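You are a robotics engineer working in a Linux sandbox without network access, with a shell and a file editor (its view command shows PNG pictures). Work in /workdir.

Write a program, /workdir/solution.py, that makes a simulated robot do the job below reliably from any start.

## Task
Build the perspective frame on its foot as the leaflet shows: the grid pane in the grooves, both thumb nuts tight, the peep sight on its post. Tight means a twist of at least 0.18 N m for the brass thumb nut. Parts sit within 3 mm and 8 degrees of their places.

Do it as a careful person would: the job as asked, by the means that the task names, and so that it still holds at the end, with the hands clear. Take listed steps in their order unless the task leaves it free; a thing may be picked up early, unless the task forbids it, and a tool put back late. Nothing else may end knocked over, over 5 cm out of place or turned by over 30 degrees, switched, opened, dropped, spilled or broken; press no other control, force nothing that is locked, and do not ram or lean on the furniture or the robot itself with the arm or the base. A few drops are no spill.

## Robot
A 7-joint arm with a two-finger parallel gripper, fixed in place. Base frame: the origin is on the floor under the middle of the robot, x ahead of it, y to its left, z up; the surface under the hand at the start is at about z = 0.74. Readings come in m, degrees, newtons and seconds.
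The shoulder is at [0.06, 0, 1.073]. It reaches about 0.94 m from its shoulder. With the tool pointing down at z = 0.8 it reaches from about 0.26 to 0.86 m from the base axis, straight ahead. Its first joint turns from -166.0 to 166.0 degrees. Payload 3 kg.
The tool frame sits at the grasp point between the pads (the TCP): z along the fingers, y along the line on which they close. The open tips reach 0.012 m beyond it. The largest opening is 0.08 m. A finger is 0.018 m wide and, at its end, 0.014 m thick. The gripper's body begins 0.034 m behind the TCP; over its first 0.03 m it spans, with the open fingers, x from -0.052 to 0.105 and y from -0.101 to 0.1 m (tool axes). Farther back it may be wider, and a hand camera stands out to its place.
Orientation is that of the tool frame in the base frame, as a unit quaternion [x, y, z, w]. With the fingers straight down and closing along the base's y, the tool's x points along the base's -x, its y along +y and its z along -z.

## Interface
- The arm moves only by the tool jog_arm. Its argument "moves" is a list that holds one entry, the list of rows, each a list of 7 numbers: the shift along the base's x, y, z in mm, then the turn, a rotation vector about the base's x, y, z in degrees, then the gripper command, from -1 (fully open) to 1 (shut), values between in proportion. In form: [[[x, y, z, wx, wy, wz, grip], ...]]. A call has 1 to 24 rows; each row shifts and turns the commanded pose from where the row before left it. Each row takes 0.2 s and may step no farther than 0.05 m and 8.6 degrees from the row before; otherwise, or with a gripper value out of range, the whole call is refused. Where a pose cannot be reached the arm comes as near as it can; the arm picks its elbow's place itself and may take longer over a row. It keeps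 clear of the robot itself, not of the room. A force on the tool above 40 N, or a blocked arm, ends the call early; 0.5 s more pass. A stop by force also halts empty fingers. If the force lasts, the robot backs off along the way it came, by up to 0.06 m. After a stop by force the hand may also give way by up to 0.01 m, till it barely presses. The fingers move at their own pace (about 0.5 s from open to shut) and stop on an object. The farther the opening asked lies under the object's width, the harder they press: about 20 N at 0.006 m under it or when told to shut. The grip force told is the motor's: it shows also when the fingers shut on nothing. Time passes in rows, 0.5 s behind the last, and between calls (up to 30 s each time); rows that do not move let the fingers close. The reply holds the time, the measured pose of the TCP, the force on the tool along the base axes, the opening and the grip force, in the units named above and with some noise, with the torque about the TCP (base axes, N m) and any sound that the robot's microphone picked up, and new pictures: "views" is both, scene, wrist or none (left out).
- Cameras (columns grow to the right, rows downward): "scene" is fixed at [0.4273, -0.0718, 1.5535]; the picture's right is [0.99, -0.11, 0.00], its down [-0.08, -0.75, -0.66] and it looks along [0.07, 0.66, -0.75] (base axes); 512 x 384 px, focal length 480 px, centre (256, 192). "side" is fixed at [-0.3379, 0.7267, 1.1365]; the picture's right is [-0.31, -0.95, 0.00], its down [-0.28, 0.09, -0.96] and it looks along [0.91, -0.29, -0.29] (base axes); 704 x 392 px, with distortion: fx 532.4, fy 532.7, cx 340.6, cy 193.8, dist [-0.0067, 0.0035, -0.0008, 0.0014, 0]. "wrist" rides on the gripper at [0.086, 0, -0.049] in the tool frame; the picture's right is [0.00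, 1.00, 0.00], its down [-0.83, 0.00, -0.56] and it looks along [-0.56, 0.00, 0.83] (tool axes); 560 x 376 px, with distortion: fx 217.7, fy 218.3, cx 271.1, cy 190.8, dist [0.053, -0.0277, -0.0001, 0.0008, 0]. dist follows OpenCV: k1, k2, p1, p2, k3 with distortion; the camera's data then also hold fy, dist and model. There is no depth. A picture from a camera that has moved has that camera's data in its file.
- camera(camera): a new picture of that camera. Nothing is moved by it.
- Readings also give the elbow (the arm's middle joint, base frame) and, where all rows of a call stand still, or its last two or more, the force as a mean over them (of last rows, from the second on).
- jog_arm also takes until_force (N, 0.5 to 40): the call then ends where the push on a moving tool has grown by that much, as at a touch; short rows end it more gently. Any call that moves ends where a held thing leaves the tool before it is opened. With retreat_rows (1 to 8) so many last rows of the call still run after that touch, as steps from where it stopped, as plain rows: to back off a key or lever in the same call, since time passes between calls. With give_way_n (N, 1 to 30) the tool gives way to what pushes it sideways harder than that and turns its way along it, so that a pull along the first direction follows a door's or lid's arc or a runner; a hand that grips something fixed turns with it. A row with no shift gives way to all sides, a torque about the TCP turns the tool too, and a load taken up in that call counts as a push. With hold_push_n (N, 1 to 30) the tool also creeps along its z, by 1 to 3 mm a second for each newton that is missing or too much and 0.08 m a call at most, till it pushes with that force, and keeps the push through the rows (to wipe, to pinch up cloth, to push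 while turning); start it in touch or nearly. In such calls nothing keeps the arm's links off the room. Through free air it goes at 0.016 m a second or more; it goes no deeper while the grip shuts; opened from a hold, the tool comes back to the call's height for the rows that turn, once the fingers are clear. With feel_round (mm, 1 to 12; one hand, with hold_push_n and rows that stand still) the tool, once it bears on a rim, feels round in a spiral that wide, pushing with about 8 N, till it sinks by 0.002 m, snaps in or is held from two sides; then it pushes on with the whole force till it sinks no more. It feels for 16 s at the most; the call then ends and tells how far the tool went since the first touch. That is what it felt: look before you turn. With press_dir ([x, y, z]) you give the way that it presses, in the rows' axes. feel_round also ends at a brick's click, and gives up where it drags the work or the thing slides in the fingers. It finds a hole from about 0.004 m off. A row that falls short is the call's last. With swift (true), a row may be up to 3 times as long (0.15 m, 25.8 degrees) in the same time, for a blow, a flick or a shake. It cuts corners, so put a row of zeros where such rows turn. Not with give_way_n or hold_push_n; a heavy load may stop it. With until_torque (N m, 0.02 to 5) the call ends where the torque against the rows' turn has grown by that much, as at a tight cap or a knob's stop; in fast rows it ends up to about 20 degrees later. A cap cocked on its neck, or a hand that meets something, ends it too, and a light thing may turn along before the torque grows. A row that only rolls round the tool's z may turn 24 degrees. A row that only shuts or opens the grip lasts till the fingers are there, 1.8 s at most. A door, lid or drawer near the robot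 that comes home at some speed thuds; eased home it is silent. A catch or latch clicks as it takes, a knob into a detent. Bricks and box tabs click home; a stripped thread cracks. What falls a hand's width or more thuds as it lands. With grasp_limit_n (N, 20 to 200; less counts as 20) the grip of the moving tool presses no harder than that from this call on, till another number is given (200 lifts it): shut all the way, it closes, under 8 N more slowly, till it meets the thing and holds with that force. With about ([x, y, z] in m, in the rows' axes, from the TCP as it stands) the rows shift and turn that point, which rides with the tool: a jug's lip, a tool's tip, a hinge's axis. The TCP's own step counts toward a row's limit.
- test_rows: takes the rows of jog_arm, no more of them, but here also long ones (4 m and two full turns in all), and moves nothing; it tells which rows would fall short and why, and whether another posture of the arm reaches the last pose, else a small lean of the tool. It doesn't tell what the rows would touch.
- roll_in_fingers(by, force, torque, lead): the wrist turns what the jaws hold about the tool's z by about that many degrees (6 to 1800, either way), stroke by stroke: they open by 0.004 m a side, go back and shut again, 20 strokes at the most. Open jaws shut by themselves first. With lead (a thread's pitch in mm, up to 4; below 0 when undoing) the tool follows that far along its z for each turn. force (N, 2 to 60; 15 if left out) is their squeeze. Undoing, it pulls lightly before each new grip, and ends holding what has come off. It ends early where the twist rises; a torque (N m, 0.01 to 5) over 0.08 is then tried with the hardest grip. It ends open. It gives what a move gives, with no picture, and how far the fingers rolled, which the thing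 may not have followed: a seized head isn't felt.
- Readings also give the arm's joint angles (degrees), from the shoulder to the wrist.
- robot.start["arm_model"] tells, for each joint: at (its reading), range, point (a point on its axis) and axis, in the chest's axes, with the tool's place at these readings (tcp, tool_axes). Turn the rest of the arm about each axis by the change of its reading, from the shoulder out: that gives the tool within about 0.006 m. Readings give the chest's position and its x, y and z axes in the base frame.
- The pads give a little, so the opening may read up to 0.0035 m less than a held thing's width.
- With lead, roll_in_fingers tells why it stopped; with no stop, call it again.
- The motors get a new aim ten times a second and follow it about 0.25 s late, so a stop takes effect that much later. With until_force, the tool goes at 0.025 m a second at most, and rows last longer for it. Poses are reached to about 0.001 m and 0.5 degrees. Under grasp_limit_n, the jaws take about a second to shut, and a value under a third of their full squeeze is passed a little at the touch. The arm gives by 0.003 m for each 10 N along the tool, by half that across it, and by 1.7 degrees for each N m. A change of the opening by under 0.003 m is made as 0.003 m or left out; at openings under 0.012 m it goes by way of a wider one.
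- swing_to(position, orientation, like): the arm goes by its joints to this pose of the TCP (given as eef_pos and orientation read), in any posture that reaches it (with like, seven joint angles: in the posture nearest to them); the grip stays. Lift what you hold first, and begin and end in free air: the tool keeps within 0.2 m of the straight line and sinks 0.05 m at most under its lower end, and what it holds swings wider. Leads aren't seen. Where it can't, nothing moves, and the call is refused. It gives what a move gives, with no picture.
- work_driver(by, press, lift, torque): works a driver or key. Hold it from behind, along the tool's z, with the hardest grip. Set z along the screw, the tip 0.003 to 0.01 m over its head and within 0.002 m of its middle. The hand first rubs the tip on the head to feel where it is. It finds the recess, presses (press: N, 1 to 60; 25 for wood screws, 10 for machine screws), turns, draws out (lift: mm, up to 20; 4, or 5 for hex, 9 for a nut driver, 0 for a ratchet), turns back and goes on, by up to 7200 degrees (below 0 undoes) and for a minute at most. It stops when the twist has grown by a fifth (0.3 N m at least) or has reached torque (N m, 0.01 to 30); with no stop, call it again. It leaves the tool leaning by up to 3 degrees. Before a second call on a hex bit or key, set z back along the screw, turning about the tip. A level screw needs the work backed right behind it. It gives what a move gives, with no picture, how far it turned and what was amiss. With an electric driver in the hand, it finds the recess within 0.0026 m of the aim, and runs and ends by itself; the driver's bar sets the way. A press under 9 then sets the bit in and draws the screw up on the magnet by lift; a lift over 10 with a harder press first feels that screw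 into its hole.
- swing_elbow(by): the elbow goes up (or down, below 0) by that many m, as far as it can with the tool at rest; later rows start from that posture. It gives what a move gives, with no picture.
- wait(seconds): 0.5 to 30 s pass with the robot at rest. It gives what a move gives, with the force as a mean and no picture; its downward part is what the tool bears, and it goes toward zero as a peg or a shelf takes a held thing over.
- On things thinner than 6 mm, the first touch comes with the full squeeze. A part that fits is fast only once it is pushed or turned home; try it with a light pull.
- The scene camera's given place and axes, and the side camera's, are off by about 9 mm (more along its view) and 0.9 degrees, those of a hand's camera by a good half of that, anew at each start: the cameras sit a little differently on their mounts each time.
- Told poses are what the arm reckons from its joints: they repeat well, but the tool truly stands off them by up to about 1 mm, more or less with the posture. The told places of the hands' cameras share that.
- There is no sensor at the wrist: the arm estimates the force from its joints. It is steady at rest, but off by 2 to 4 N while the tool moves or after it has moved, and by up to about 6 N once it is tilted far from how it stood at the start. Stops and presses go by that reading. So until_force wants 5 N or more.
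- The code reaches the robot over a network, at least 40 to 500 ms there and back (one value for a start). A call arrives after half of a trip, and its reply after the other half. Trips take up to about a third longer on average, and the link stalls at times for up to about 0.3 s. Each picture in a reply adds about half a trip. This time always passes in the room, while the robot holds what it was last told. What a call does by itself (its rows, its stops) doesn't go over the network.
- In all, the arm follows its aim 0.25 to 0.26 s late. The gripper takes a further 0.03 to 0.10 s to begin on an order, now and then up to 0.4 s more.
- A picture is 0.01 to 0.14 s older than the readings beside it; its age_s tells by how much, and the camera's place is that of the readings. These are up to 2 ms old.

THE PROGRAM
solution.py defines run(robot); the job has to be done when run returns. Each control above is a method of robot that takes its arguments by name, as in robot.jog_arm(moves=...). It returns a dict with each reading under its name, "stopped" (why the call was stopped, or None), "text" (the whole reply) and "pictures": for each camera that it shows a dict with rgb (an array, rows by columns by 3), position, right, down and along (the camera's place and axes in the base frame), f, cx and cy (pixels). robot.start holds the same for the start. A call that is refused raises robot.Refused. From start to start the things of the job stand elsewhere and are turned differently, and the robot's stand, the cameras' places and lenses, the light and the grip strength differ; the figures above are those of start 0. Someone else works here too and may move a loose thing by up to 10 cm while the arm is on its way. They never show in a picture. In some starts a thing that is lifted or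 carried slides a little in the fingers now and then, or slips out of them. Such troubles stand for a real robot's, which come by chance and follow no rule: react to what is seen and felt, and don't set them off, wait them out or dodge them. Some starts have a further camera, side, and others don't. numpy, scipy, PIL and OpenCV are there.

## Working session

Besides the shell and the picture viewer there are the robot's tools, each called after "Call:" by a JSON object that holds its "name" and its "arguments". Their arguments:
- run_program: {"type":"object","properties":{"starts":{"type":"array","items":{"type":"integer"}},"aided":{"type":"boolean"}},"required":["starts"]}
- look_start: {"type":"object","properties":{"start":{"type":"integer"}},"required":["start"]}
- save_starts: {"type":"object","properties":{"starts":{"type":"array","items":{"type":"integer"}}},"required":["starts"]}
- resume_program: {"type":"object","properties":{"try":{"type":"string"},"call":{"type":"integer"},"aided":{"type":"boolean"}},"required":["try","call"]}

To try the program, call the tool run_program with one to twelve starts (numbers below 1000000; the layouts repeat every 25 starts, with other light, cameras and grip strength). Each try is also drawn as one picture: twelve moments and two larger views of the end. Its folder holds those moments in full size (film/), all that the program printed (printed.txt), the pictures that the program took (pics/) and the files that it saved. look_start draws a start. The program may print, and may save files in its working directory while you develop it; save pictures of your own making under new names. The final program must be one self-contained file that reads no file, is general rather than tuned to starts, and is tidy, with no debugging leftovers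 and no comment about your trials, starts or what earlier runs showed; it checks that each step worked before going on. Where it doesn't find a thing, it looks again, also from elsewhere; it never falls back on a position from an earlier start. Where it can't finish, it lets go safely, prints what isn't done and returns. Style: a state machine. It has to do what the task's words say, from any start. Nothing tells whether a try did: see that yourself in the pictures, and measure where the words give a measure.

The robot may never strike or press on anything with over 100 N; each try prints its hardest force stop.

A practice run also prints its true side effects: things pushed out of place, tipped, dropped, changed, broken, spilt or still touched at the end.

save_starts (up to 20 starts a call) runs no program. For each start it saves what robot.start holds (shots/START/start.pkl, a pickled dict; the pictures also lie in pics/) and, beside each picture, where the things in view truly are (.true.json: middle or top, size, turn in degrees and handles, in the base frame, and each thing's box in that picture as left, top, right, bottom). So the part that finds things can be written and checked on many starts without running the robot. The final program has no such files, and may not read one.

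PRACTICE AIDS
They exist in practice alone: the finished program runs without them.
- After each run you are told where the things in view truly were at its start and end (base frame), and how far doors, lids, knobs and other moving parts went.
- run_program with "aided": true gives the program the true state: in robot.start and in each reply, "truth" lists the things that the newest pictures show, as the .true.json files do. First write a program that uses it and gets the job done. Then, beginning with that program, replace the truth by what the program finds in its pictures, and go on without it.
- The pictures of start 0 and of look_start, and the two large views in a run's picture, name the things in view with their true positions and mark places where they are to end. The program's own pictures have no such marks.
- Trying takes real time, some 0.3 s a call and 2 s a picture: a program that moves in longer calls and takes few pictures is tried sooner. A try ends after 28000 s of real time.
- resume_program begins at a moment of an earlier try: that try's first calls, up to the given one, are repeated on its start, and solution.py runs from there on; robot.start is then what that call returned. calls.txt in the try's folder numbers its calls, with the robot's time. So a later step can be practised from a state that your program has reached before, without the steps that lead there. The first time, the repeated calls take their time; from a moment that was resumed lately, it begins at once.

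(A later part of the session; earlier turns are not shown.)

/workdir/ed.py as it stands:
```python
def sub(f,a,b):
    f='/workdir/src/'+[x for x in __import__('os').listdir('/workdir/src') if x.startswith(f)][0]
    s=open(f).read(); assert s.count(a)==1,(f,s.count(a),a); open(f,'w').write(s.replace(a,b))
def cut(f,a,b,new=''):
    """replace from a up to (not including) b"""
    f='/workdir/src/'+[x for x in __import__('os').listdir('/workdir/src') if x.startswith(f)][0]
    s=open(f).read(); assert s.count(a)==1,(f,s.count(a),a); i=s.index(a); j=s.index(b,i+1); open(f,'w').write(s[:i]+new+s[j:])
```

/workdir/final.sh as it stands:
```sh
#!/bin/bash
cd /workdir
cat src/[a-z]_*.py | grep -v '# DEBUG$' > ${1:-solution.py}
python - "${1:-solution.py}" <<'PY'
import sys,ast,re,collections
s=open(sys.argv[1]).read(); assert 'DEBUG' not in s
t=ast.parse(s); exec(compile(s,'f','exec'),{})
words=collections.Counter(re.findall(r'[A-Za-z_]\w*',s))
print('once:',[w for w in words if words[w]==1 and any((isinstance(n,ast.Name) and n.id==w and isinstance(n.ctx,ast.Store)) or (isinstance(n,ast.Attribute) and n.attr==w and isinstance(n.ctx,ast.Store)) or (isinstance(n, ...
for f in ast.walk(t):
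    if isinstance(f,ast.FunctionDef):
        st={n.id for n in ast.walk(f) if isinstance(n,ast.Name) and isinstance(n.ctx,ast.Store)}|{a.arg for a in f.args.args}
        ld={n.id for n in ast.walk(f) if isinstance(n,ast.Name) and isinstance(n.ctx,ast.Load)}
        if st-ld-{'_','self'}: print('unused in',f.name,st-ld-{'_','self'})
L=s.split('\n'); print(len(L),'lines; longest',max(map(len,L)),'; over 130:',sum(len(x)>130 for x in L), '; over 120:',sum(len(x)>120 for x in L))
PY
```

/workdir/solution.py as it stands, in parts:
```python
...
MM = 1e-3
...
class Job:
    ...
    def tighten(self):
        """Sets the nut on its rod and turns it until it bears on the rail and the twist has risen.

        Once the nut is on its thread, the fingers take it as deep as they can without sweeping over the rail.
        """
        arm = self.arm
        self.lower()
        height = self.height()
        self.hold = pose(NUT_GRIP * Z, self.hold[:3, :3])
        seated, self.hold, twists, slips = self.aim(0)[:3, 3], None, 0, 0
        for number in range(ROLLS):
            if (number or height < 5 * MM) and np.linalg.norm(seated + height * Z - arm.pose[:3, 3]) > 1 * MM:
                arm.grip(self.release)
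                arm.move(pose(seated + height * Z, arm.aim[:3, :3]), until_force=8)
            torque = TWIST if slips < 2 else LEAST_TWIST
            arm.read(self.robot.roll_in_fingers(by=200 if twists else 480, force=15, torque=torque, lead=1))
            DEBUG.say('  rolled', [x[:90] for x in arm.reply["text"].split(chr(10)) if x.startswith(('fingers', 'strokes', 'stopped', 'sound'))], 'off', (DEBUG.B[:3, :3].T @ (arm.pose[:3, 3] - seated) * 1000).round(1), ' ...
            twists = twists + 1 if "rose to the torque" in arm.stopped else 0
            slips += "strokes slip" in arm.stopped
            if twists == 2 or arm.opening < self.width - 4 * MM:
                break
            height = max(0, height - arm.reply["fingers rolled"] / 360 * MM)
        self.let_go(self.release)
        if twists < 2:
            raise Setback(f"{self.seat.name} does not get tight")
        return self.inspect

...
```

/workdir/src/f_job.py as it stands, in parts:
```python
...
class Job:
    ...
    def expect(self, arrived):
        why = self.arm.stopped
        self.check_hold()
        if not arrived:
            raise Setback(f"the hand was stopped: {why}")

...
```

```bash
cd /workdir; for s in 500 501 502 503 504 505 506 507 508 509 510 511; do echo "== $s"; grep -E "rolled \[|^== tighten|SETBACK" runs/038_start$s/debug.txt | sed -e "s/'fingers rolled: /R/; s/stopped: //; s/the twist rose to the torque asked/TORQUE/" | cut -c1-210 | awk '/^== tighten/{print; n=0; next} /SETBACK/{print; next} {a[n++]=$0; if ($0 ~ /rose to the torque|TORQUE|slip/) print}' ; done 2>&1 | cut -c1-200 | head -150
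```

```text
== 500
== tighten the right thumb nut call 166 real 901
  rolled [R276.0', 'strokes: 4', 'the twist at the wrist rose to the torque asked for'] off [ 0.9 -0.8 -0.3] op 42.4
  rolled [R1.0', 'strokes: 2', 'the twist at the wrist rose to the torque asked for'] off [ 1.1 -1.1 -0.2] op 41.4
== tighten the left thumb nut call 193 real 1262
  rolled [R254.0', 'strokes: 4', 'the twist at the wrist rose to the torque asked for'] off [-1.  -0.9 -0.3] op 41.4
  rolled [R1.0', 'strokes: 2', 'the twist at the wrist rose to the torque asked for'] off [-0.6 -0.8  0.2] op 41.4
== 501
== tighten the right thumb nut call 145 real 833
  rolled [R299.0', 'strokes: 4', 'the twist at the wrist rose to the torque asked for'] off [ 0.6  0.  -0.8] op 41.5
  rolled [R1.0', 'strokes: 2', 'the twist at the wrist rose to the torque asked for'] off [ 0.1 -0.2  0.1] op 41.2
  rolled [R17.0', 'strokes: 2', 'the twist at the wrist rose to the torque asked for'] off [0.2 0.3 0.4] op 42.3
  rolled [R180.0', 'strokes: 4', 'the twist at the wrist rose to the torque asked for'] off [ 0.6 -0.  -0. ] op 41.5
== tighten the left thumb nut call 198 real 1447
  rolled [R269.0', 'strokes: 4', 'the twist at the wrist rose to the torque asked for'] off [-0.6 -0.3 -0.4] op 41.5
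  rolled [R168.0', 'strokes: 6', 'the twist at the wrist rose to the torque asked for'] off [-0.1 -0.6  0.3] op 41.2
== 502
== tighten the right thumb nut call 139 real 822
  rolled [R266.0', 'strokes: 4', 'the twist at the wrist rose to the torque asked for'] off [ 0.7 -0.5  0.4] op 41.5
  rolled [R0.0', 'strokes: 2', 'the twist at the wrist rose to the torque asked for'] off [ 0.7 -0.5  0.6] op 41.5
== tighten the left thumb nut call 169 real 1198
  rolled [R274.0', 'strokes: 5', 'the twist at the wrist rose to the torque asked for'] off [ 0.3  0.5 -0.3] op 41.3
  rolled [R268.0', 'strokes: 5', 'the twist at the wrist rose to the torque asked for'] off [-0.1  0.6  0.2] op 41.5
  rolled [R1.0', 'strokes: 2', 'the twist at the wrist rose to the torque asked for'] off [-0.2  0.7  0.3] op 41.5
== 503
== tighten the right thumb nut call 156 real 896
  rolled [R286.0', 'strokes: 4', 'the twist at the wrist rose to the torque asked for'] off [ 1.1 -0.8 -1.2] op 41.5
  rolled [R95.0', 'strokes: 3', 'the twist at the wrist rose to the torque asked for'] off [-0.5 -0.3  0.8] op 41.2
== tighten the left thumb nut call 184 real 1258
  rolled [R242.0', 'strokes: 5', 'the twist at the wrist rose to the torque asked for'] off [0.1 0.7 0.4] op 40.9
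  rolled [R2.0', 'strokes: 2', 'the twist at the wrist rose to the torque asked for'] off [ 0.1  0.6 -0. ] op 41.5
  rolled [R170.0', 'strokes: 6', 'the twist at the wrist rose to the torque asked for'] off [-1.   0.6 -0.1] op 42.3
  rolled [R1.0', 'strokes: 2', 'the twist at the wrist rose to the torque asked for'] off [-0.1 -0.  -0. ] op 41.5
== 504
SETBACK the grid pane does not go into its grooves 
== tighten the right thumb nut call 196 real 1030
  rolled [R253.0', 'strokes: 5', 'the twist at the wrist rose to the torque asked for'] off [ 0.5 -0.   1.9] op 41.4
  rolled [R2.0', 'strokes: 2', 'the twist at the wrist rose to the torque asked for'] off [ 0.2 -0.2  0.3] op 41.6
== tighten the left thumb nut call 229 real 1428
SETBACK the left thumb nut does not get tight 
== tighten the left thumb nut call 296 real 2079
  rolled [R121.0', 'strokes: 4', 'the twist at the wrist rose to the torque asked for'] off [-1.2  0.1  1.1] op 43.3
  rolled [R146.0', 'strokes: 5', 'the twist at the wrist rose to the torque asked for'] off [-1.  -0.4  0.5] op 42.6
  rolled [R89.0', 'strokes: 3', 'the twist at the wrist rose to the torque asked for'] off [-0.4 -1.  -0.7] op 42.4
  rolled [R1.0', 'strokes: 2', 'the twist at the wrist rose to the torque asked for'] off [-0.8 -0.4  0.2] op 41.4
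== 505
== tighten the right thumb nut call 176 real 883
  rolled [R264.0', 'strokes: 4', 'the twist at the wrist rose to the torque asked for'] off [ 0.4 -0.5  1.1] op 42.1
  rolled [R1.0', 'strokes: 2', 'the twist at the wrist rose to the torque asked for'] off [-0.3  0.4 -0.4] op 41.3
== tighten the left thumb nut call 203 real 1237
  rolled [R263.0', 'strokes: 4', 'the twist at the wrist rose to the torque asked for'] off [0.1 0.  1.3] op 41.3
  rolled [R174.0', 'strokes: 6', 'the twist at the wrist rose to the torque asked for'] off [-0.1 -0.1  1.5] op 42.5
  rolled [R93.0', 'strokes: 3', 'the twist at the wrist rose to the torque asked for'] off [-0.3 -0.1  0. ] op 41.3
== 506
== tighten the right thumb nut call 151 real 933
  rolled [R289.0', 'strokes: 4', 'the twist at the wrist rose to the torque asked for'] off [ 0.2 -0.7 -0.1] op 41.5
  rolled [R91.0', 'strokes: 3', 'the twist at the wrist rose to the torque asked for'] off [ 0.5 -0.4  0.1] op 41.5
== tighten the left thumb nut call 178 real 1338
  rolled [R276.0', 'strokes: 4', 'the twist at the wrist rose to the torque asked for'] off [-0.5  0.5 -0.9] op 40.6
  rolled [R91.0', 'strokes: 4', 'the twist at the wrist rose to the torque asked for'] off [0.2 0.5 0.4] op 41.2
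== 507
== tighten the right thumb nut call 216 real 1024
  rolled [R279.0', 'strokes: 5', 'the twist at the wrist rose to the torque asked for'] off [ 0.3 -0.6  0.6] op 41.3
  rolled [R2.0', 'strokes: 2', 'the twist at the wrist rose to the torque asked for'] off [ 0.2 -0.7  0.7] op 41.4
== tighten the left thumb nut call 243 real 1417
  rolled [R264.0', 'strokes: 4', 'the twist at the wrist rose to the torque asked for'] off [-1.5 -0.8  0. ] op 41.4
  rolled [R0.0', 'strokes: 2', 'the twist at the wrist rose to the torque asked for'] off [-1.1 -0.6  0.2] op 41.4
SETBACK the peep sight slipped out of the fingers 
== 508
SETBACK the sill does not go in 
== tighten the right thumb nut call 188 real 1025
  rolled [R264.0', 'strokes: 5', 'the twist at the wrist rose to the torque asked for'] off [ 1.7 -0.3  1. ] op 41.0
  rolled [R57.0', 'strokes: 2', 'the twist at the wrist rose to the torque asked for'] off [ 0.6  0.2 -0.1] op 42.7
== tighten the left thumb nut call 217 real 1418
  rolled [R293.0', 'strokes: 5', 'the twist at the wrist rose to the torque asked for'] off [-0.8 -0.   0.7] op 41.3
  rolled [R1.0', 'strokes: 2', 'the twist at the wrist rose to the torque asked for'] off [-0.8 -0.2  0.8] op 41.3
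== 509
== tighten the right thumb nut call 196 real 991
  rolled [R253.0', 'strokes: 4', 'the twist at the wrist rose to the torque asked for'] off [-0.1  0.4  0.4] op 41.6
  rolled [R114.0', 'strokes: 6', 'the twist at the wrist rose to the torque asked for'] off [0.5 0.9 1.1] op 41.2
== tighten the left thumb nut call 247 real 1464
  rolled [R267.0', 'strokes: 5', 'the twist at the wrist rose to the torque asked for'] off [-1.9 -0.4  1.1] op 41.2
  rolled [R2.0', 'strokes: 2', 'the twist at the wrist rose to the torque asked for'] off [-1.2 -0.4  0.3] op 41.4
== 510
== tighten the right thumb nut call 155 real 875
  rolled [R245.0', 'strokes: 5', 'the twist at the wrist rose to the torque asked for'] off [ 1.1 -1.   0.9] op 41.0
  rolled [R229.0', 'strokes: 8', 'the twist at the wrist rose to the torque asked for'] off [ 0.5 -1.  -0.3] op 41.2
  rolled [R2.0', 'strokes: 2', 'the twist at the wrist rose to the torque asked for'] off [ 0.6 -0.5 -0.3] op 41.4
== tighten the left thumb nut call 223 real 1588
  rolled [R264.0', 'strokes: 4', 'the twist at the wrist rose to the torque asked for'] off [-1.   0.2 -0.2] op 41.2
  rolled [R2.0', 'strokes: 2', 'the twist at the wrist rose to the torque asked for'] off [ 0.  -0.1 -0. ] op 41.2
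== 511
== tighten the right thumb nut call 164 real 864
  rolled [R300.0', 'strokes: 6', 'the twist at the wrist rose to the torque asked for'] off [ 0.9 -0.7 -0.8] op 40.8
  rolled [R106.0', 'strokes: 4', 'the twist at the wrist rose to the torque asked for'] off [ 1.7 -0.7 -0.6] op 41.5
  rolled [R204.0', 'strokes: 4', 'the twist at the wrist rose to the torque asked for'] off [ 1.1 -0.5 -0.7] op 41.5
  rolled [R211.0', 'strokes: 6', 'the twist at the wrist rose to the torque asked for'] off [ 1.  -0.2 -0.1] op 42.5
  rolled [R394.0', 'strokes: 6', 'the twist at the wrist rose to the torque asked for'] off [ 1.8 -0.2 -1. ] op 42.2
  rolled [R1.0', 'strokes: 2', 'the twist at the wrist rose to the torque asked for'] off [-0.2  0.4 -0. ] op 40.8
== tighten the left thumb nut call 219 real 1770
  rolled [R324.0', 'strokes: 6', 'the twist at the wrist rose to the torque asked for'] off [-0.7 -1.1  0.5] op 41.1
  rolled [R52.0', 'strokes: 2', 'the twist at the wrist rose to the torque asked for'] off [-0.2  0.8  0.5] op 42.5
```

```bash
cd /workdir; for s in 501 504 511; do echo "== $s"; awk '/^== tighten/{f=1} /^== (inspect|recover)/{if(f)print; f=0} f' runs/038_start$s/debug.txt | grep -E "rolled \[|^==|SETBACK|lowered" | sed -e "s/'fingers rolled: /R/; s/stopped: //; s/the twist at the wrist rose to the torque asked for/TORQUE/" | cut -c1-190; done; grep -A3 "^== inspect the .* thumb" runs/038_start504/debug.txt | cut -c1-200
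```

```text
== 501
== tighten the right thumb nut call 145 real 833
  lowered  [0.18 0.20 0.00 | 0.20 -0.15 -0.20] h 5.8 (-2.2) lean 0.1 t 354 F [ 1.5  1.2 -0.1]  the force on the tool changed by
  rolled [R480.0', 'strokes: 4'] off [0.  0.7 4.6] op 42.0
  rolled [R480.0', 'strokes: 4'] off [ 0.4 -0.1  2.8] op 42.3
  rolled [R480.0', 'strokes: 4'] off [ 0.2 -0.2  2. ] op 41.5
  rolled [R480.0', 'strokes: 4'] off [ 0.2 -0.2  0.2] op 41.5
  rolled [R299.0', 'strokes: 4', 'TORQUE'] off [ 0.6  0.  -0.8] op 41.5
  rolled [R200.0', 'strokes: 6'] off [ 0.2 -0.3  0.1] op 41.5
  rolled [R1.0', 'strokes: 2', 'TORQUE'] off [ 0.1 -0.2  0.1] op 41.2
  rolled [R200.0', 'strokes: 5'] off [-0.1  0.5  0.2] op 41.5
  rolled [R17.0', 'strokes: 2', 'TORQUE'] off [0.2 0.3 0.4] op 42.3
  rolled [R180.0', 'strokes: 4', 'TORQUE'] off [ 0.6 -0.  -0. ] op 41.5
== inspect the right thumb nut call 160 real 1375
== tighten the left thumb nut call 198 real 1447
  lowered  [0.20 -0.03 -0.00 | 0.14 -0.03 -0.10] h 5.8 (-2.2) lean 0.1 t 734 F [1.4 2.4 1. ]  the force on the tool changed by
  rolled [R480.0', 'strokes: 4'] off [0.3 0.1 4.6] op 41.2
  rolled [R480.0', 'strokes: 5'] off [-0.1  0.1  3.6] op 41.2
  rolled [R480.0', 'strokes: 4'] off [-1.1 -1.1  3.3] op 41.5
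  rolled [R480.0', 'strokes: 4'] off [-0.6 -0.2  0.3] op 41.2
  rolled [R269.0', 'strokes: 4', 'TORQUE'] off [-0.6 -0.3 -0.4] op 41.5
  rolled [R168.0', 'strokes: 6', 'TORQUE'] off [-0.1 -0.6  0.3] op 41.2
== inspect the left thumb nut call 209 real 1758
== 504
== tighten the right thumb nut call 196 real 1030
  lowered  [-0.11 0.12 -0.00 | 0.19 -0.03 0.04] h 6.4 (-1.6) lean 3.1 t 453 F [ 1.6  2.8 -1.6]  the force on the tool changed by
  rolled [R480.0', 'strokes: 4'] off [ 0.1 -1.1  8.2] op 41.2
  rolled [R480.0', 'strokes: 5'] off [0.2 0.6 5.2] op 41.6
  rolled [R480.0', 'strokes: 4'] off [ 0.8 -1.4  4.1] op 41.6
  rolled [R480.0', 'strokes: 4'] off [0.7 1.3 2.3] op 41.4
  rolled [R253.0', 'strokes: 5', 'TORQUE'] off [ 0.5 -0.   1.9] op 41.4
  rolled [R2.0', 'strokes: 2', 'TORQUE'] off [ 0.2 -0.2  0.3] op 41.6
== inspect the right thumb nut call 215 real 1394
== tighten the left thumb nut call 229 real 1428
  lowered  [-0.10 0.49 -0.04 | 0.08 -0.31 0.08] h 6.3 (-1.7) lean 5.0 t 676 F [ 0.6  6.  -2. ]  the force on the tool changed by
  rolled [R323.0', 'strokes: 7'] off [-0.6  1.4  6.7] op 42.0
  rolled [R427.0', 'strokes: 9'] off [-1.  -1.2  9.6] op 42.2
  rolled [R423.0', 'strokes: 8'] off [-0.8 -0.1  3.9] op 41.6
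  rolled [R361.0', 'strokes: 8'] off [-1.8 -0.   5.4] op 43.3
  rolled [R480.0', 'strokes: 9'] off [-2.2  0.4  2.6] op 40.7
  rolled [R82.0', 'strokes: 6', 'the arm has no room for the strokes'] off [-1.3  0.6  0.1] op 27.3
  rolled [R337.0', 'strokes: 10'] off [-2.  -0.4  3.6] op 43.0
  rolled [R0.0', 'strokes: 0', 'the wrist has no room to roll'] off [-0.6  0.5  0.3] op 27.3
  rolled [R0.0', 'strokes: 0', 'the wrist has no room to roll'] off [-0.6  0.5  0.3] op 27.3
  rolled [R0.0', 'strokes: 0', 'the wrist has no room to roll'] off [-0.6  0.4  0.4] op 27.3
  rolled [R0.0', 'strokes: 0', 'the wrist has no room to roll'] off [-0.6  0.4  0.3] op 27.3
  rolled [R3.0', 'strokes: 2', 'the arm has no room for the strokes'] off [-1.   0.4  0.2] op 26.9
  rolled [R0.0', 'strokes: 0', 'the wrist has no room to roll'] off [-0.5  0.5  0.1] op 26.7
  rolled [R0.0', 'strokes: 0', 'the wrist has no room to roll'] off [-0.6  0.6  0.1] op 26.7
  rolled [R0.0', 'strokes: 0', 'the wrist has no room to roll'] off [-0.5  0.5  0.1] op 26.7
  rolled [R0.0', 'strokes: 0', 'the wrist has no room to roll'] off [-0.6  0.4  0.1] op 26.7
SETBACK the left thumb nut does not get tight 
== recover the left thumb nut call 264 real 2021
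== tighten the left thumb nut call 296 real 2079
  lowered  [-1.47 -0.80 -0.00 | -0.30 -0.13 0.86] h 0.1 (-7.9) lean 0.1 t 1166 F [-0.6  2.2 -0.9]  the force on the tool changed by
  rolled [R121.0', 'strokes: 4', 'TORQUE'] off [-1.2  0.1  1.1] op 43.3
  rolled [R200.0', 'strokes: 4'] off [-1.4  0.4 -0.9] op 41.6
  rolled [R146.0', 'strokes: 5', 'TORQUE'] off [-1.  -0.4  0.5] op 42.6
  rolled [R200.0', 'strokes: 3'] off [-4.  -0.5  2.6] op 41.6
  rolled [R480.0', 'strokes: 4'] off [-1.   0.1 -0.4] op 43.3
  rolled [R294.0', 'strokes: 8'] off [-2.7  0.   1.5] op 42.2
  rolled [R89.0', 'strokes: 3', 'TORQUE'] off [-0.4 -1.  -0.7] op 42.4
  rolled [R1.0', 'strokes: 2', 'TORQUE'] off [-0.8 -0.4  0.2] op 41.4
== inspect the left thumb nut call 323 real 2516
== 511
== tighten the right thumb nut call 164 real 864
  lowered  [0.13 0.04 -0.00 | -0.03 -0.09 0.30] h 6.1 (-1.9) lean 0.0 t 388 F [0.2 1.2 1.8]  the force on the tool changed by
  rolled [R480.0', 'strokes: 4'] off [0.3 0.2 3.7] op 41.5
  rolled [R480.0', 'strokes: 5'] off [0.3 0.4 2.9] op 41.5
  rolled [R480.0', 'strokes: 4'] off [-0.2  0.1  2. ] op 41.5
  rolled [R480.0', 'strokes: 4'] off [ 0.8 -0.3  0.5] op 41.5
  rolled [R300.0', 'strokes: 6', 'TORQUE'] off [ 0.9 -0.7 -0.8] op 40.8
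  rolled [R200.0', 'strokes: 2'] off [ 1.6 -0.5 -0.5] op 41.1
  rolled [R480.0', 'strokes: 4'] off [ 1.5  0.2 -0.9] op 42.5
  rolled [R106.0', 'strokes: 4', 'TORQUE'] off [ 1.7 -0.7 -0.6] op 41.5
  rolled [R200.0', 'strokes: 3'] off [ 1.5 -0.8 -1.1] op 41.5
  rolled [R480.0', 'strokes: 7'] off [ 2.1 -0.3  0.2] op 42.8
  rolled [R204.0', 'strokes: 4', 'TORQUE'] off [ 1.1 -0.5 -0.7] op 41.5
  rolled [R200.0', 'strokes: 2'] off [ 1.7 -0.3  0.1] op 41.5
  rolled [R211.0', 'strokes: 6', 'TORQUE'] off [ 1.  -0.2 -0.1] op 42.5
  rolled [R200.0', 'strokes: 4'] off [ 2.  -0.7 -0.3] op 41.5
  rolled [R394.0', 'strokes: 6', 'TORQUE'] off [ 1.8 -0.2 -1. ] op 42.2
  rolled [R1.0', 'strokes: 2', 'TORQUE'] off [-0.2  0.4 -0. ] op 40.8
== inspect the right thumb nut call 205 real 1740
== tighten the left thumb nut call 219 real 1770
  lowered  [0.12 -0.11 0.00 | -0.11 0.01 0.00] h 6.4 (-1.6) lean 0.0 t 979 F [ 0.8 -1.1  2.3]  the force on the tool changed by
  rolled [R480.0', 'strokes: 5'] off [-0.3 -0.6  4.4] op 42.2
  rolled [R480.0', 'strokes: 4'] off [-0.  -0.7  2.7] op 42.5
  rolled [R480.0', 'strokes: 4'] off [-0.3 -0.9  3. ] op 41.1
  rolled [R480.0', 'strokes: 5'] off [ 0.4 -0.9  1.3] op 41.1
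  rolled [R324.0', 'strokes: 6', 'TORQUE'] off [-0.7 -1.1  0.5] op 41.1
  rolled [R52.0', 'strokes: 2', 'TORQUE'] off [-0.2  0.8  0.5] op 42.5
== inspect the left thumb nut call 234 real 2049
== inspect the right thumb nut call 215 real 1394
   .216 t644 [ 90.8  57.4 232.4] F [1.8 1.  0. ] T [0.01 0.47 0.05] op 35.7 0 q [42 64 -1 33 -1 79 55]  
  foot 0.89 58 [0.53 -0.09 0.08 | -0.01 -0.01 0.02]
  inspect 0.87 60 [0.19 0.35 -0.13 | -0.22 0.03 1.55]
--
== inspect the left thumb nut call 323 real 2516
   .324 t1442 [-90.3  58.6 232.5] F [ 1.4  0.8 -1.4] T [-0.1   0.18  0.17] op 45.4 0 q [ 67  68 -43  34  42  80 -26]  
  foot 0.81 40 [-1.10 0.02 0.12 | -0.01 0.03 -0.07]
  inspect 0.88 60 [-0.16 0.35 0.29 | -0.39 -0.30 -1.60]
```

View /workdir/runs/038_start504/film.png

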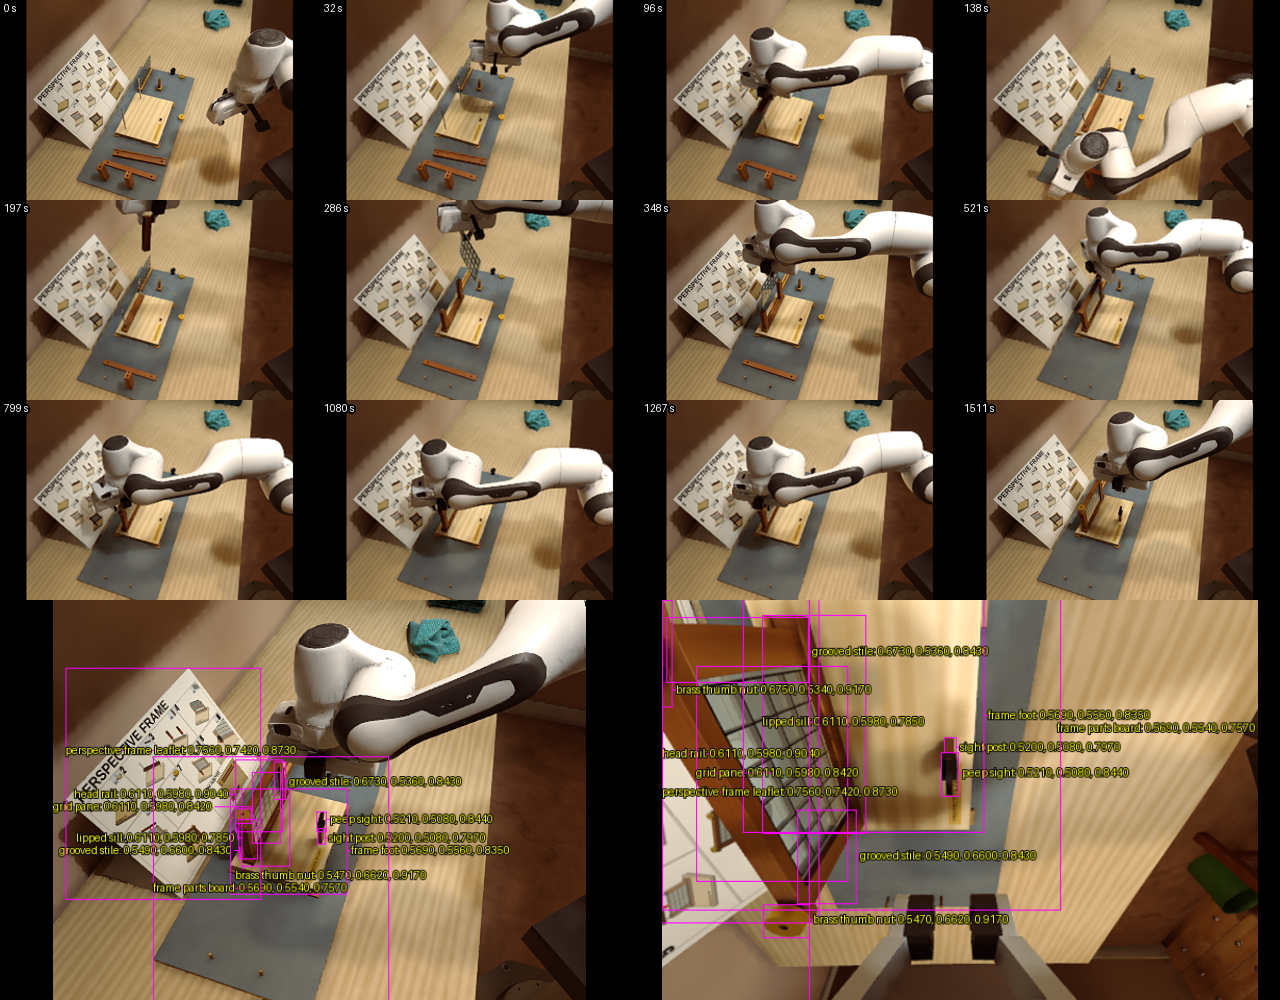

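```bash
cd /workdir; awk '/^== tighten the left/{f=1} /^== (recover)/{if(f)exit} f' runs/038_start504/debug.txt | grep -E "^   \." | cut -c1-190; echo; awk '/^== pick the grid/{f=1} /^== pick the head/{if(f)exit} f' runs/038_start504/debug.txt | grep -vE "^   \." | cut -c1-190
```

```text
   .230 t676 [-89.5  58.1 193.2] F [ 0.6  6.  -2. ] T [-0.39  0.28  0.12] op 27.1 28 q [54 66  1 36 -2 74 86] stopped in row 7: the force on the tool changed by as much as was asked; the com
   .231 t736 [-89.8  59.2 193.8] F [1.6 0.4 0. ] T [-0.    0.21 -0.07] op 42.0 0 q [  49   70   17   28  -18   78 -127]  ['fingers rolled: 323.0', 'strokes: 7']
   .232 t736 [-89.9  59.1 193.8] F [ 1.6  0.6 -0.1] T [-0.01  0.2  -0.05] op 37.2 0 q [  49   71   17   28  -18   78 -127]  
   .233 t737 [-88.9  57.8 193.3] F [ 2.   1.1 -0.3] T [-0.09  0.3   0.06] op 37.2 0 q [  48   68   18   34  -19   76 -126]  
   .234 t799 [-90.3  56.6 196.7] F [ 2.2  0.1 -1. ] T [0.02 0.4  0.25] op 42.2 0 q [  49   66   15   35  -16   75 -127]  ['fingers rolled: 427.0', 'strokes: 9']
   .235 t799 [-90.3  56.6 196.7] F [ 2.2  0.1 -1. ] T [0.02 0.4  0.25] op 37.2 0 q [  49   66   15   35  -16   75 -127]  
   .236 t800 [-88.8  58.4 191.2] F [ 1.7 -0.3 -1. ] T [0.1  0.34 0.25] op 37.2 0 q [  49   68   15   33  -16   76 -127]  
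   .237 t860 [-90.1  57.7 191. ] F [ 1.2  0.8 -1.2] T [0.03 0.33 0.1 ] op 41.6 0 q [  49   67   15   35  -16   74 -132]  ['fingers rolled: 423.0', 'strokes: 8']
   .238 t861 [-90.1  57.7 191. ] F [ 1.1  0.9 -1.1] T [0.02 0.32 0.11] op 37.6 0 q [  49   67   15   35  -16   74 -132]  
   .239 t862 [-89.2  58.1 191.1] F [ 0.8  0.8 -1.3] T [0.04 0.25 0.06] op 37.6 0 q [  49   67   15   35  -16   75 -133]  
   .240 t922 [-91.1  57.8 192.5] F [ 1.5  0.8 -0.5] T [-0.16  0.27  0.13] op 43.3 0 q [  50   70   15   30  -17   78 -147]  ['fingers rolled: 361.0', 'strokes: 8']
   .241 t923 [-91.1  57.8 192.5] F [ 1.6  0.7 -0.5] T [-0.16  0.28  0.14] op 37.4 0 q [  50   70   15   30  -17   78 -147]  
   .242 t924 [-89.2  57.8 188.7] F [ 1.6  1.2 -1. ] T [-0.09  0.32  0.15] op 37.4 0 q [  49   69   15   32  -17   76 -147]  
   .243 t978 [-91.5  58.2 189.7] F [ 1.5  0.4 -0.9] T [-0.08  0.26  0.01] op 40.7 0 q [ 52  69   7  31  -9  76 -62]  ['fingers rolled: 480.0', 'strokes: 9']
   .244 t979 [-91.6  58.2 189.7] F [ 1.3  0.5 -0.9] T [-0.08  0.25  0.01] op 36.7 0 q [ 52  69   7  31  -9  76 -62]  
   .245 t980 [-90.   58.7 187.4] F [ 1.3  0.3 -1.5] T [-0.13  0.28  0.04] op 36.7 0 q [ 52  69   7  30  -9  76 -62]  
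   .246 t1016 [-90.5  58.4 187.2] F [ 2.2 -0.6  0.1] T [-0.29  0.46  0.17] op 27.3 18 q [  53   69    4   31   -7   76 -168] the arm has no room for the strokes ['fingers rolled: 82.0', 'str
   .247 t1017 [-90.6  58.4 187.2] F [ 1.3  1.1 -0.2] T [-0.27  0.37  0.16] op 37.4 0 q [  53   68    4   32   -7   75 -168]  
   .248 t1018 [-89.5  57.8 187.1] F [ 1.6  0.8 -0.3] T [-0.23  0.3   0.12] op 37.4 0 q [  53   67    4   35   -7   74 -168]  
   .249 t1080 [-91.2  57.4 190.7] F [ 2.4  0.9 -0.6] T [-0.18  0.31  0.1 ] op 43.0 0 q [  53   70    5   28   -8   78 -110]  ['fingers rolled: 337.0', 'strokes: 10']
   .250 t1081 [-91.2  57.4 190.7] F [ 2.4  1.  -0.5] T [-0.19  0.3   0.1 ] op 37.2 0 q [  53   70    5   28   -8   78 -110]  
   .251 t1082 [-89.4  58.1 187.7] F [ 2.7  0.7 -1.1] T [-0.18  0.25  0.02] op 37.2 0 q [  53   70    5   30   -8   77 -110]  
   .252 t1084 [-89.9  58.3 187.4] F [1.8 4.2 0.8] T [-0.22  0.18  0.04] op 27.3 16 q [  53   70    5   29   -8   77 -110] the wrist has no room to roll ['fingers rolled: 0.0', 'strokes: 0', 
   .253 t1085 [-89.9  58.3 187.4] F [ 1.4  5.1 -0.1] T [-0.13  0.24  0.03] op 27.3 17 q [  53   72    5   25   -8   79 -110] the wrist has no room to roll ['fingers rolled: 0.0', 'strokes: 0
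   .254 t1086 [-89.9  58.2 187.5] F [ 1.4 12.4 -2.3] T [-0.14  0.23  0.02] op 27.3 17 q [  53   74    5   22   -8   80 -110] the wrist has no room to roll ['fingers rolled: 0.0', 'strokes: 0
   .255 t1087 [-89.9  58.2 187.4] F [ 0.8  8.1 -0.7] T [-0.19  0.19  0.06] op 27.3 17 q [  53   72    5   24   -8   79 -110] the wrist has no room to roll ['fingers rolled: 0.0', 'strokes: 0
   .256 t1094 [-90.3  58.2 187.3] F [1.9 1.8 0. ] T [0.01 0.35 0.13] op 26.9 15 q [  53   69    5   30   -8   77 -107] the arm has no room for the strokes ['fingers rolled: 3.0', 'strokes: 2
   .257 t1095 [-90.2  58.2 187.2] F [ 2.  0. -1.] T [0.01 0.32 0.17] op 36.7 0 q [  53   71    5   27   -9   78 -108]  
   .258 t1096 [-89.   57.3 186.5] F [ 2.2  0.1 -0.7] T [-0.02  0.42  0.25] op 36.7 0 q [  53   68    5   32   -9   76 -107]  
   .259 t1097 [-89.7  58.3 187.2] F [ 1.4  4.1 -0.9] T [-0.06  0.4   0.24] op 26.7 19 q [  53   69    5   30   -9   76 -107] the wrist has no room to roll ['fingers rolled: 0.0', 'strokes: 0
   .260 t1098 [-89.8  58.4 187.2] F [ 1.1  3.8 -0.7] T [-0.07  0.37  0.23] op 26.7 16 q [  53   71    5   26   -9   78 -107] the wrist has no room to roll ['fingers rolled: 0.0', 'strokes: 0
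   .261 t1099 [-89.7  58.3 187.2] F [ 0.9  4.7 -0.9] T [-0.06  0.45  0.15] op 26.7 17 q [  53   72    6   25   -9   79 -108] the wrist has no room to roll ['fingers rolled: 0.0', 'strokes: 0
   .262 t1100 [-89.8  58.2 187.2] F [ 2.6  5.9 -1.1] T [-0.1   0.38  0.22] op 26.7 16 q [  53   71    5   27   -8   78 -107] the wrist has no room to roll ['fingers rolled: 0.0', 'strokes: 0
   .263 t1102 [-89.8  58.2 187.4] F [ 2.   0.7 -1.1] T [-0.13  0.44  0.23] op 36.5 0 q [  53   71    5   27   -8   78 -107]  
   .264 t1102 [-88.9  55.7 208.9] F [ 1.6  0.5 -1. ] T [-0.05  0.26  0.15] op 36.5 0 q [  53   70    5   25   -8   81 -108]  ['out of reach, approached as far as the arm can: row 1 (row 1: t

== pick the grid pane call 111 real 736
  picking 43.9 (190.2,90.4,115.6) z[ 0.13  0.29 -0.95] x-0 grasp [-50.   0.  99.] 0.0036000000000000003 0.022 
  refit 0.68 0.43 [-0.06 0.07 0.18 | 0.23 0.04 0.13] [-0.29 -0.14 0.01 | -0.00 0.00 0.29]
  opening 8.0
== examine the grid pane call 120 real 752
== carry the grid pane call 120 real 752
  seating 6.0 0.014 (50.4,59.4,148.5) z[-0.13  0.04 -0.99] x-180
  ROWS instead [ 34.  65.   2.  46.  -7.  52. -98.] [ 34.  65.   2.  46.  -7.  52. -98.] [42. 34.  0. 54.  8. 89. 86.]
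  hold 0.69 [-0.01 -0.04 0.16 | -0.04 -0.60 0.03] slid 0.69 [-0.01 -0.04 0.16 | -0.04 -0.60 0.03] 
  foot 0.96 163 [0.26 0.11 -0.17 | 0.01 -0.02 -0.05]
  scene steady 0.54 best 0.57 n124 [1.04 0.11 -1.52 | -0.05 1.14 0.06]
== slot the grid pane call 126 real 785
  over     [-3.47 0.65 2.63 | 0.00 2.65 0.06] h 115.5 (5.5) lean 4.0 t 301 F [ 0.2  0.6 -1.3] 
  first    [-2.74 -0.21 2.58 | 0.06 2.55 -0.02] h 107.0 (-3.0) lean 3.7 t 307 F [ 0.6  0.9 -1.1] 
  pushed   [0.94 -0.07 2.57 | 0.06 2.55 -0.02] h 107.0 (-3.0) lean 3.7 t 308 F [ 0.2  0.9 -1.1] 
  second   [0.62 0.55 0.20 | -0.01 0.03 -0.10] h 106.3 (-3.7) lean 3.7 t 319 F [ 1.1  0.2 -1. ] 
  entered  [2.78 -1.13 0.41 | -0.28 0.30 -0.20] h 99.7 (-10.3) lean 4.6 t 322 F [ 6.4 -4.9  7.6] 
SETBACK the grid pane does not go into its grooves 
== recover the grid pane call 132 real 826
== examine the grid pane call 134 real 833
== regrip the grid pane call 134 real 833
  standing (0.0,-128.0,12.0) z[ 0. -0.  1.] x-0 (-50.6,-128.0,111.9) z[ 0.13 -0.   -0.99] x-0
  along 0.50
== carry the grid pane call 144 real 860
  seating 6.0 0.014 (7.5,59.5,147.7) z[-0.    0.04 -1.  ] x0
  hold 0.60 [0.08 -0.03 0.14 | -0.25 -0.01 -0.00] slid 0.60 [0.08 -0.03 0.14 | -0.25 -0.01 -0.00] 
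  foot 0.96 212 [-0.16 0.23 -0.00 | 0.00 -0.02 0.03]
  scene steady 0.55 best 0.57 n97 [-1.20 -0.12 -1.59 | 0.13 0.39 0.00]
== slot the grid pane call 149 real 870
  over     [-3.27 -0.45 0.60 | -0.33 2.45 -0.08] h 117.3 (7.3) lean 3.6 t 350 F [ 1.5  0.5 -1.1] 
  first    [-2.96 0.31 0.56 | 0.08 2.39 -0.07] h 109.3 (-0.7) lean 3.4 t 355 F [ 0.8 -0.4 -1.6] 
  pushed   [0.99 0.62 0.59 | 0.10 2.64 -0.08] h 109.1 (-0.9) lean 3.4 t 356 F [ 0.3 -0.4 -1.1] 
  second   [1.21 0.13 0.14 | -0.05 -0.07 -0.11] h 106.2 (-3.8) lean 3.3 t 367 F [ 1.8  0.7 -1.2] 
  entered  [-0.04 -3.36 0.18 | -0.65 0.00 -0.12] h 94.9 (-15.1) lean 4.4 t 370 F [ 1.5 -2.2 -0.6] 
  lowered  [0.25 -4.43 0.21 | -0.94 -0.00 -0.01] h 86.7 (-23.3) lean 4.0 t 372 F [ 2.  -1.7 -1.4]  the force on the tool changed by
  lowered  [-0.11 -1.82 0.05 | -0.49 0.11 -0.07] h -0.9 (-110.9) lean 2.0 t 377 F [1.6 0.1 4.5] 
== inspect the grid pane call 159 real 934
  foot 0.95 178 [0.07 -0.11 0.31 | -0.01 0.04 -0.02]
  inspect 0.88 133 [0.95 1.35 0.16 | 0.61 -0.36 -0.09]
== choose the grid pane call 160 real 936
```

```bash
cd /workdir; python - <<'EOF'
from ed import *
sub('f_','''            if twists == 2 or arm.opening < self.width - 4 * MM:
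''','''            if twists == 2 or arm.opening < self.width - 4 * MM or "no room to roll" in arm.stopped:
''')
EOF
./final.sh; cp solution.py final_0010.py; grep -n -i -E "debug|truth|open\(|pickle|trial|start [0-9]" solution.py; tail -30 solution.py
```

```text
once: []
2217 lines; longest 129 ; over 130: 0 ; over 120: 41
                self.part.place = self.bench.foot @ seat.course(height) @ self.twin
                self.let_go(self.release)
                return self.find
            arm.follow([self.aim(step) for step in np.arange(height + 3 * MM, seat.depth + HOVER, 4 * MM)], until_force=15)
        rise = 30 * MM
        if self.hold is not None:
            self.faults += 1
            rise = max(rise, self.planner(self.part).lift(arm.pose @ inverse(self.hold)))
        arm.move(shift(z=rise) @ arm.pose, until_force=15)
        self.check_hold()
        return self.examine if self.hold is not None else self.review if self.part else self.survey

    def finish(self):
        """Sets down what the hand still holds, clears the hand away, and tells what is left undone."""
        arm = self.arm
        for step in (self.recover, self.park):
            with contextlib.suppress(*self.mishaps):
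                if self.hold is not None:
                    step()
        with contextlib.suppress(*self.mishaps):
            if self.hold is not None:
                arm.move(shift(z=-0.3) @ arm.pose, until_force=8)
                arm.grip(self.width + 12 * MM)
            arm.move(shift(z=80 * MM) @ arm.pose, until_force=15)
        undone = [seat.name for seat in self.seats if seat not in [part.seat for part in self.bench.parts]]
        print(f"Stopped because {self.trouble}. Not done: {', '.join(undone)}." if undone else "The frame is built.")


def run(robot):
    Job(robot).run()
```

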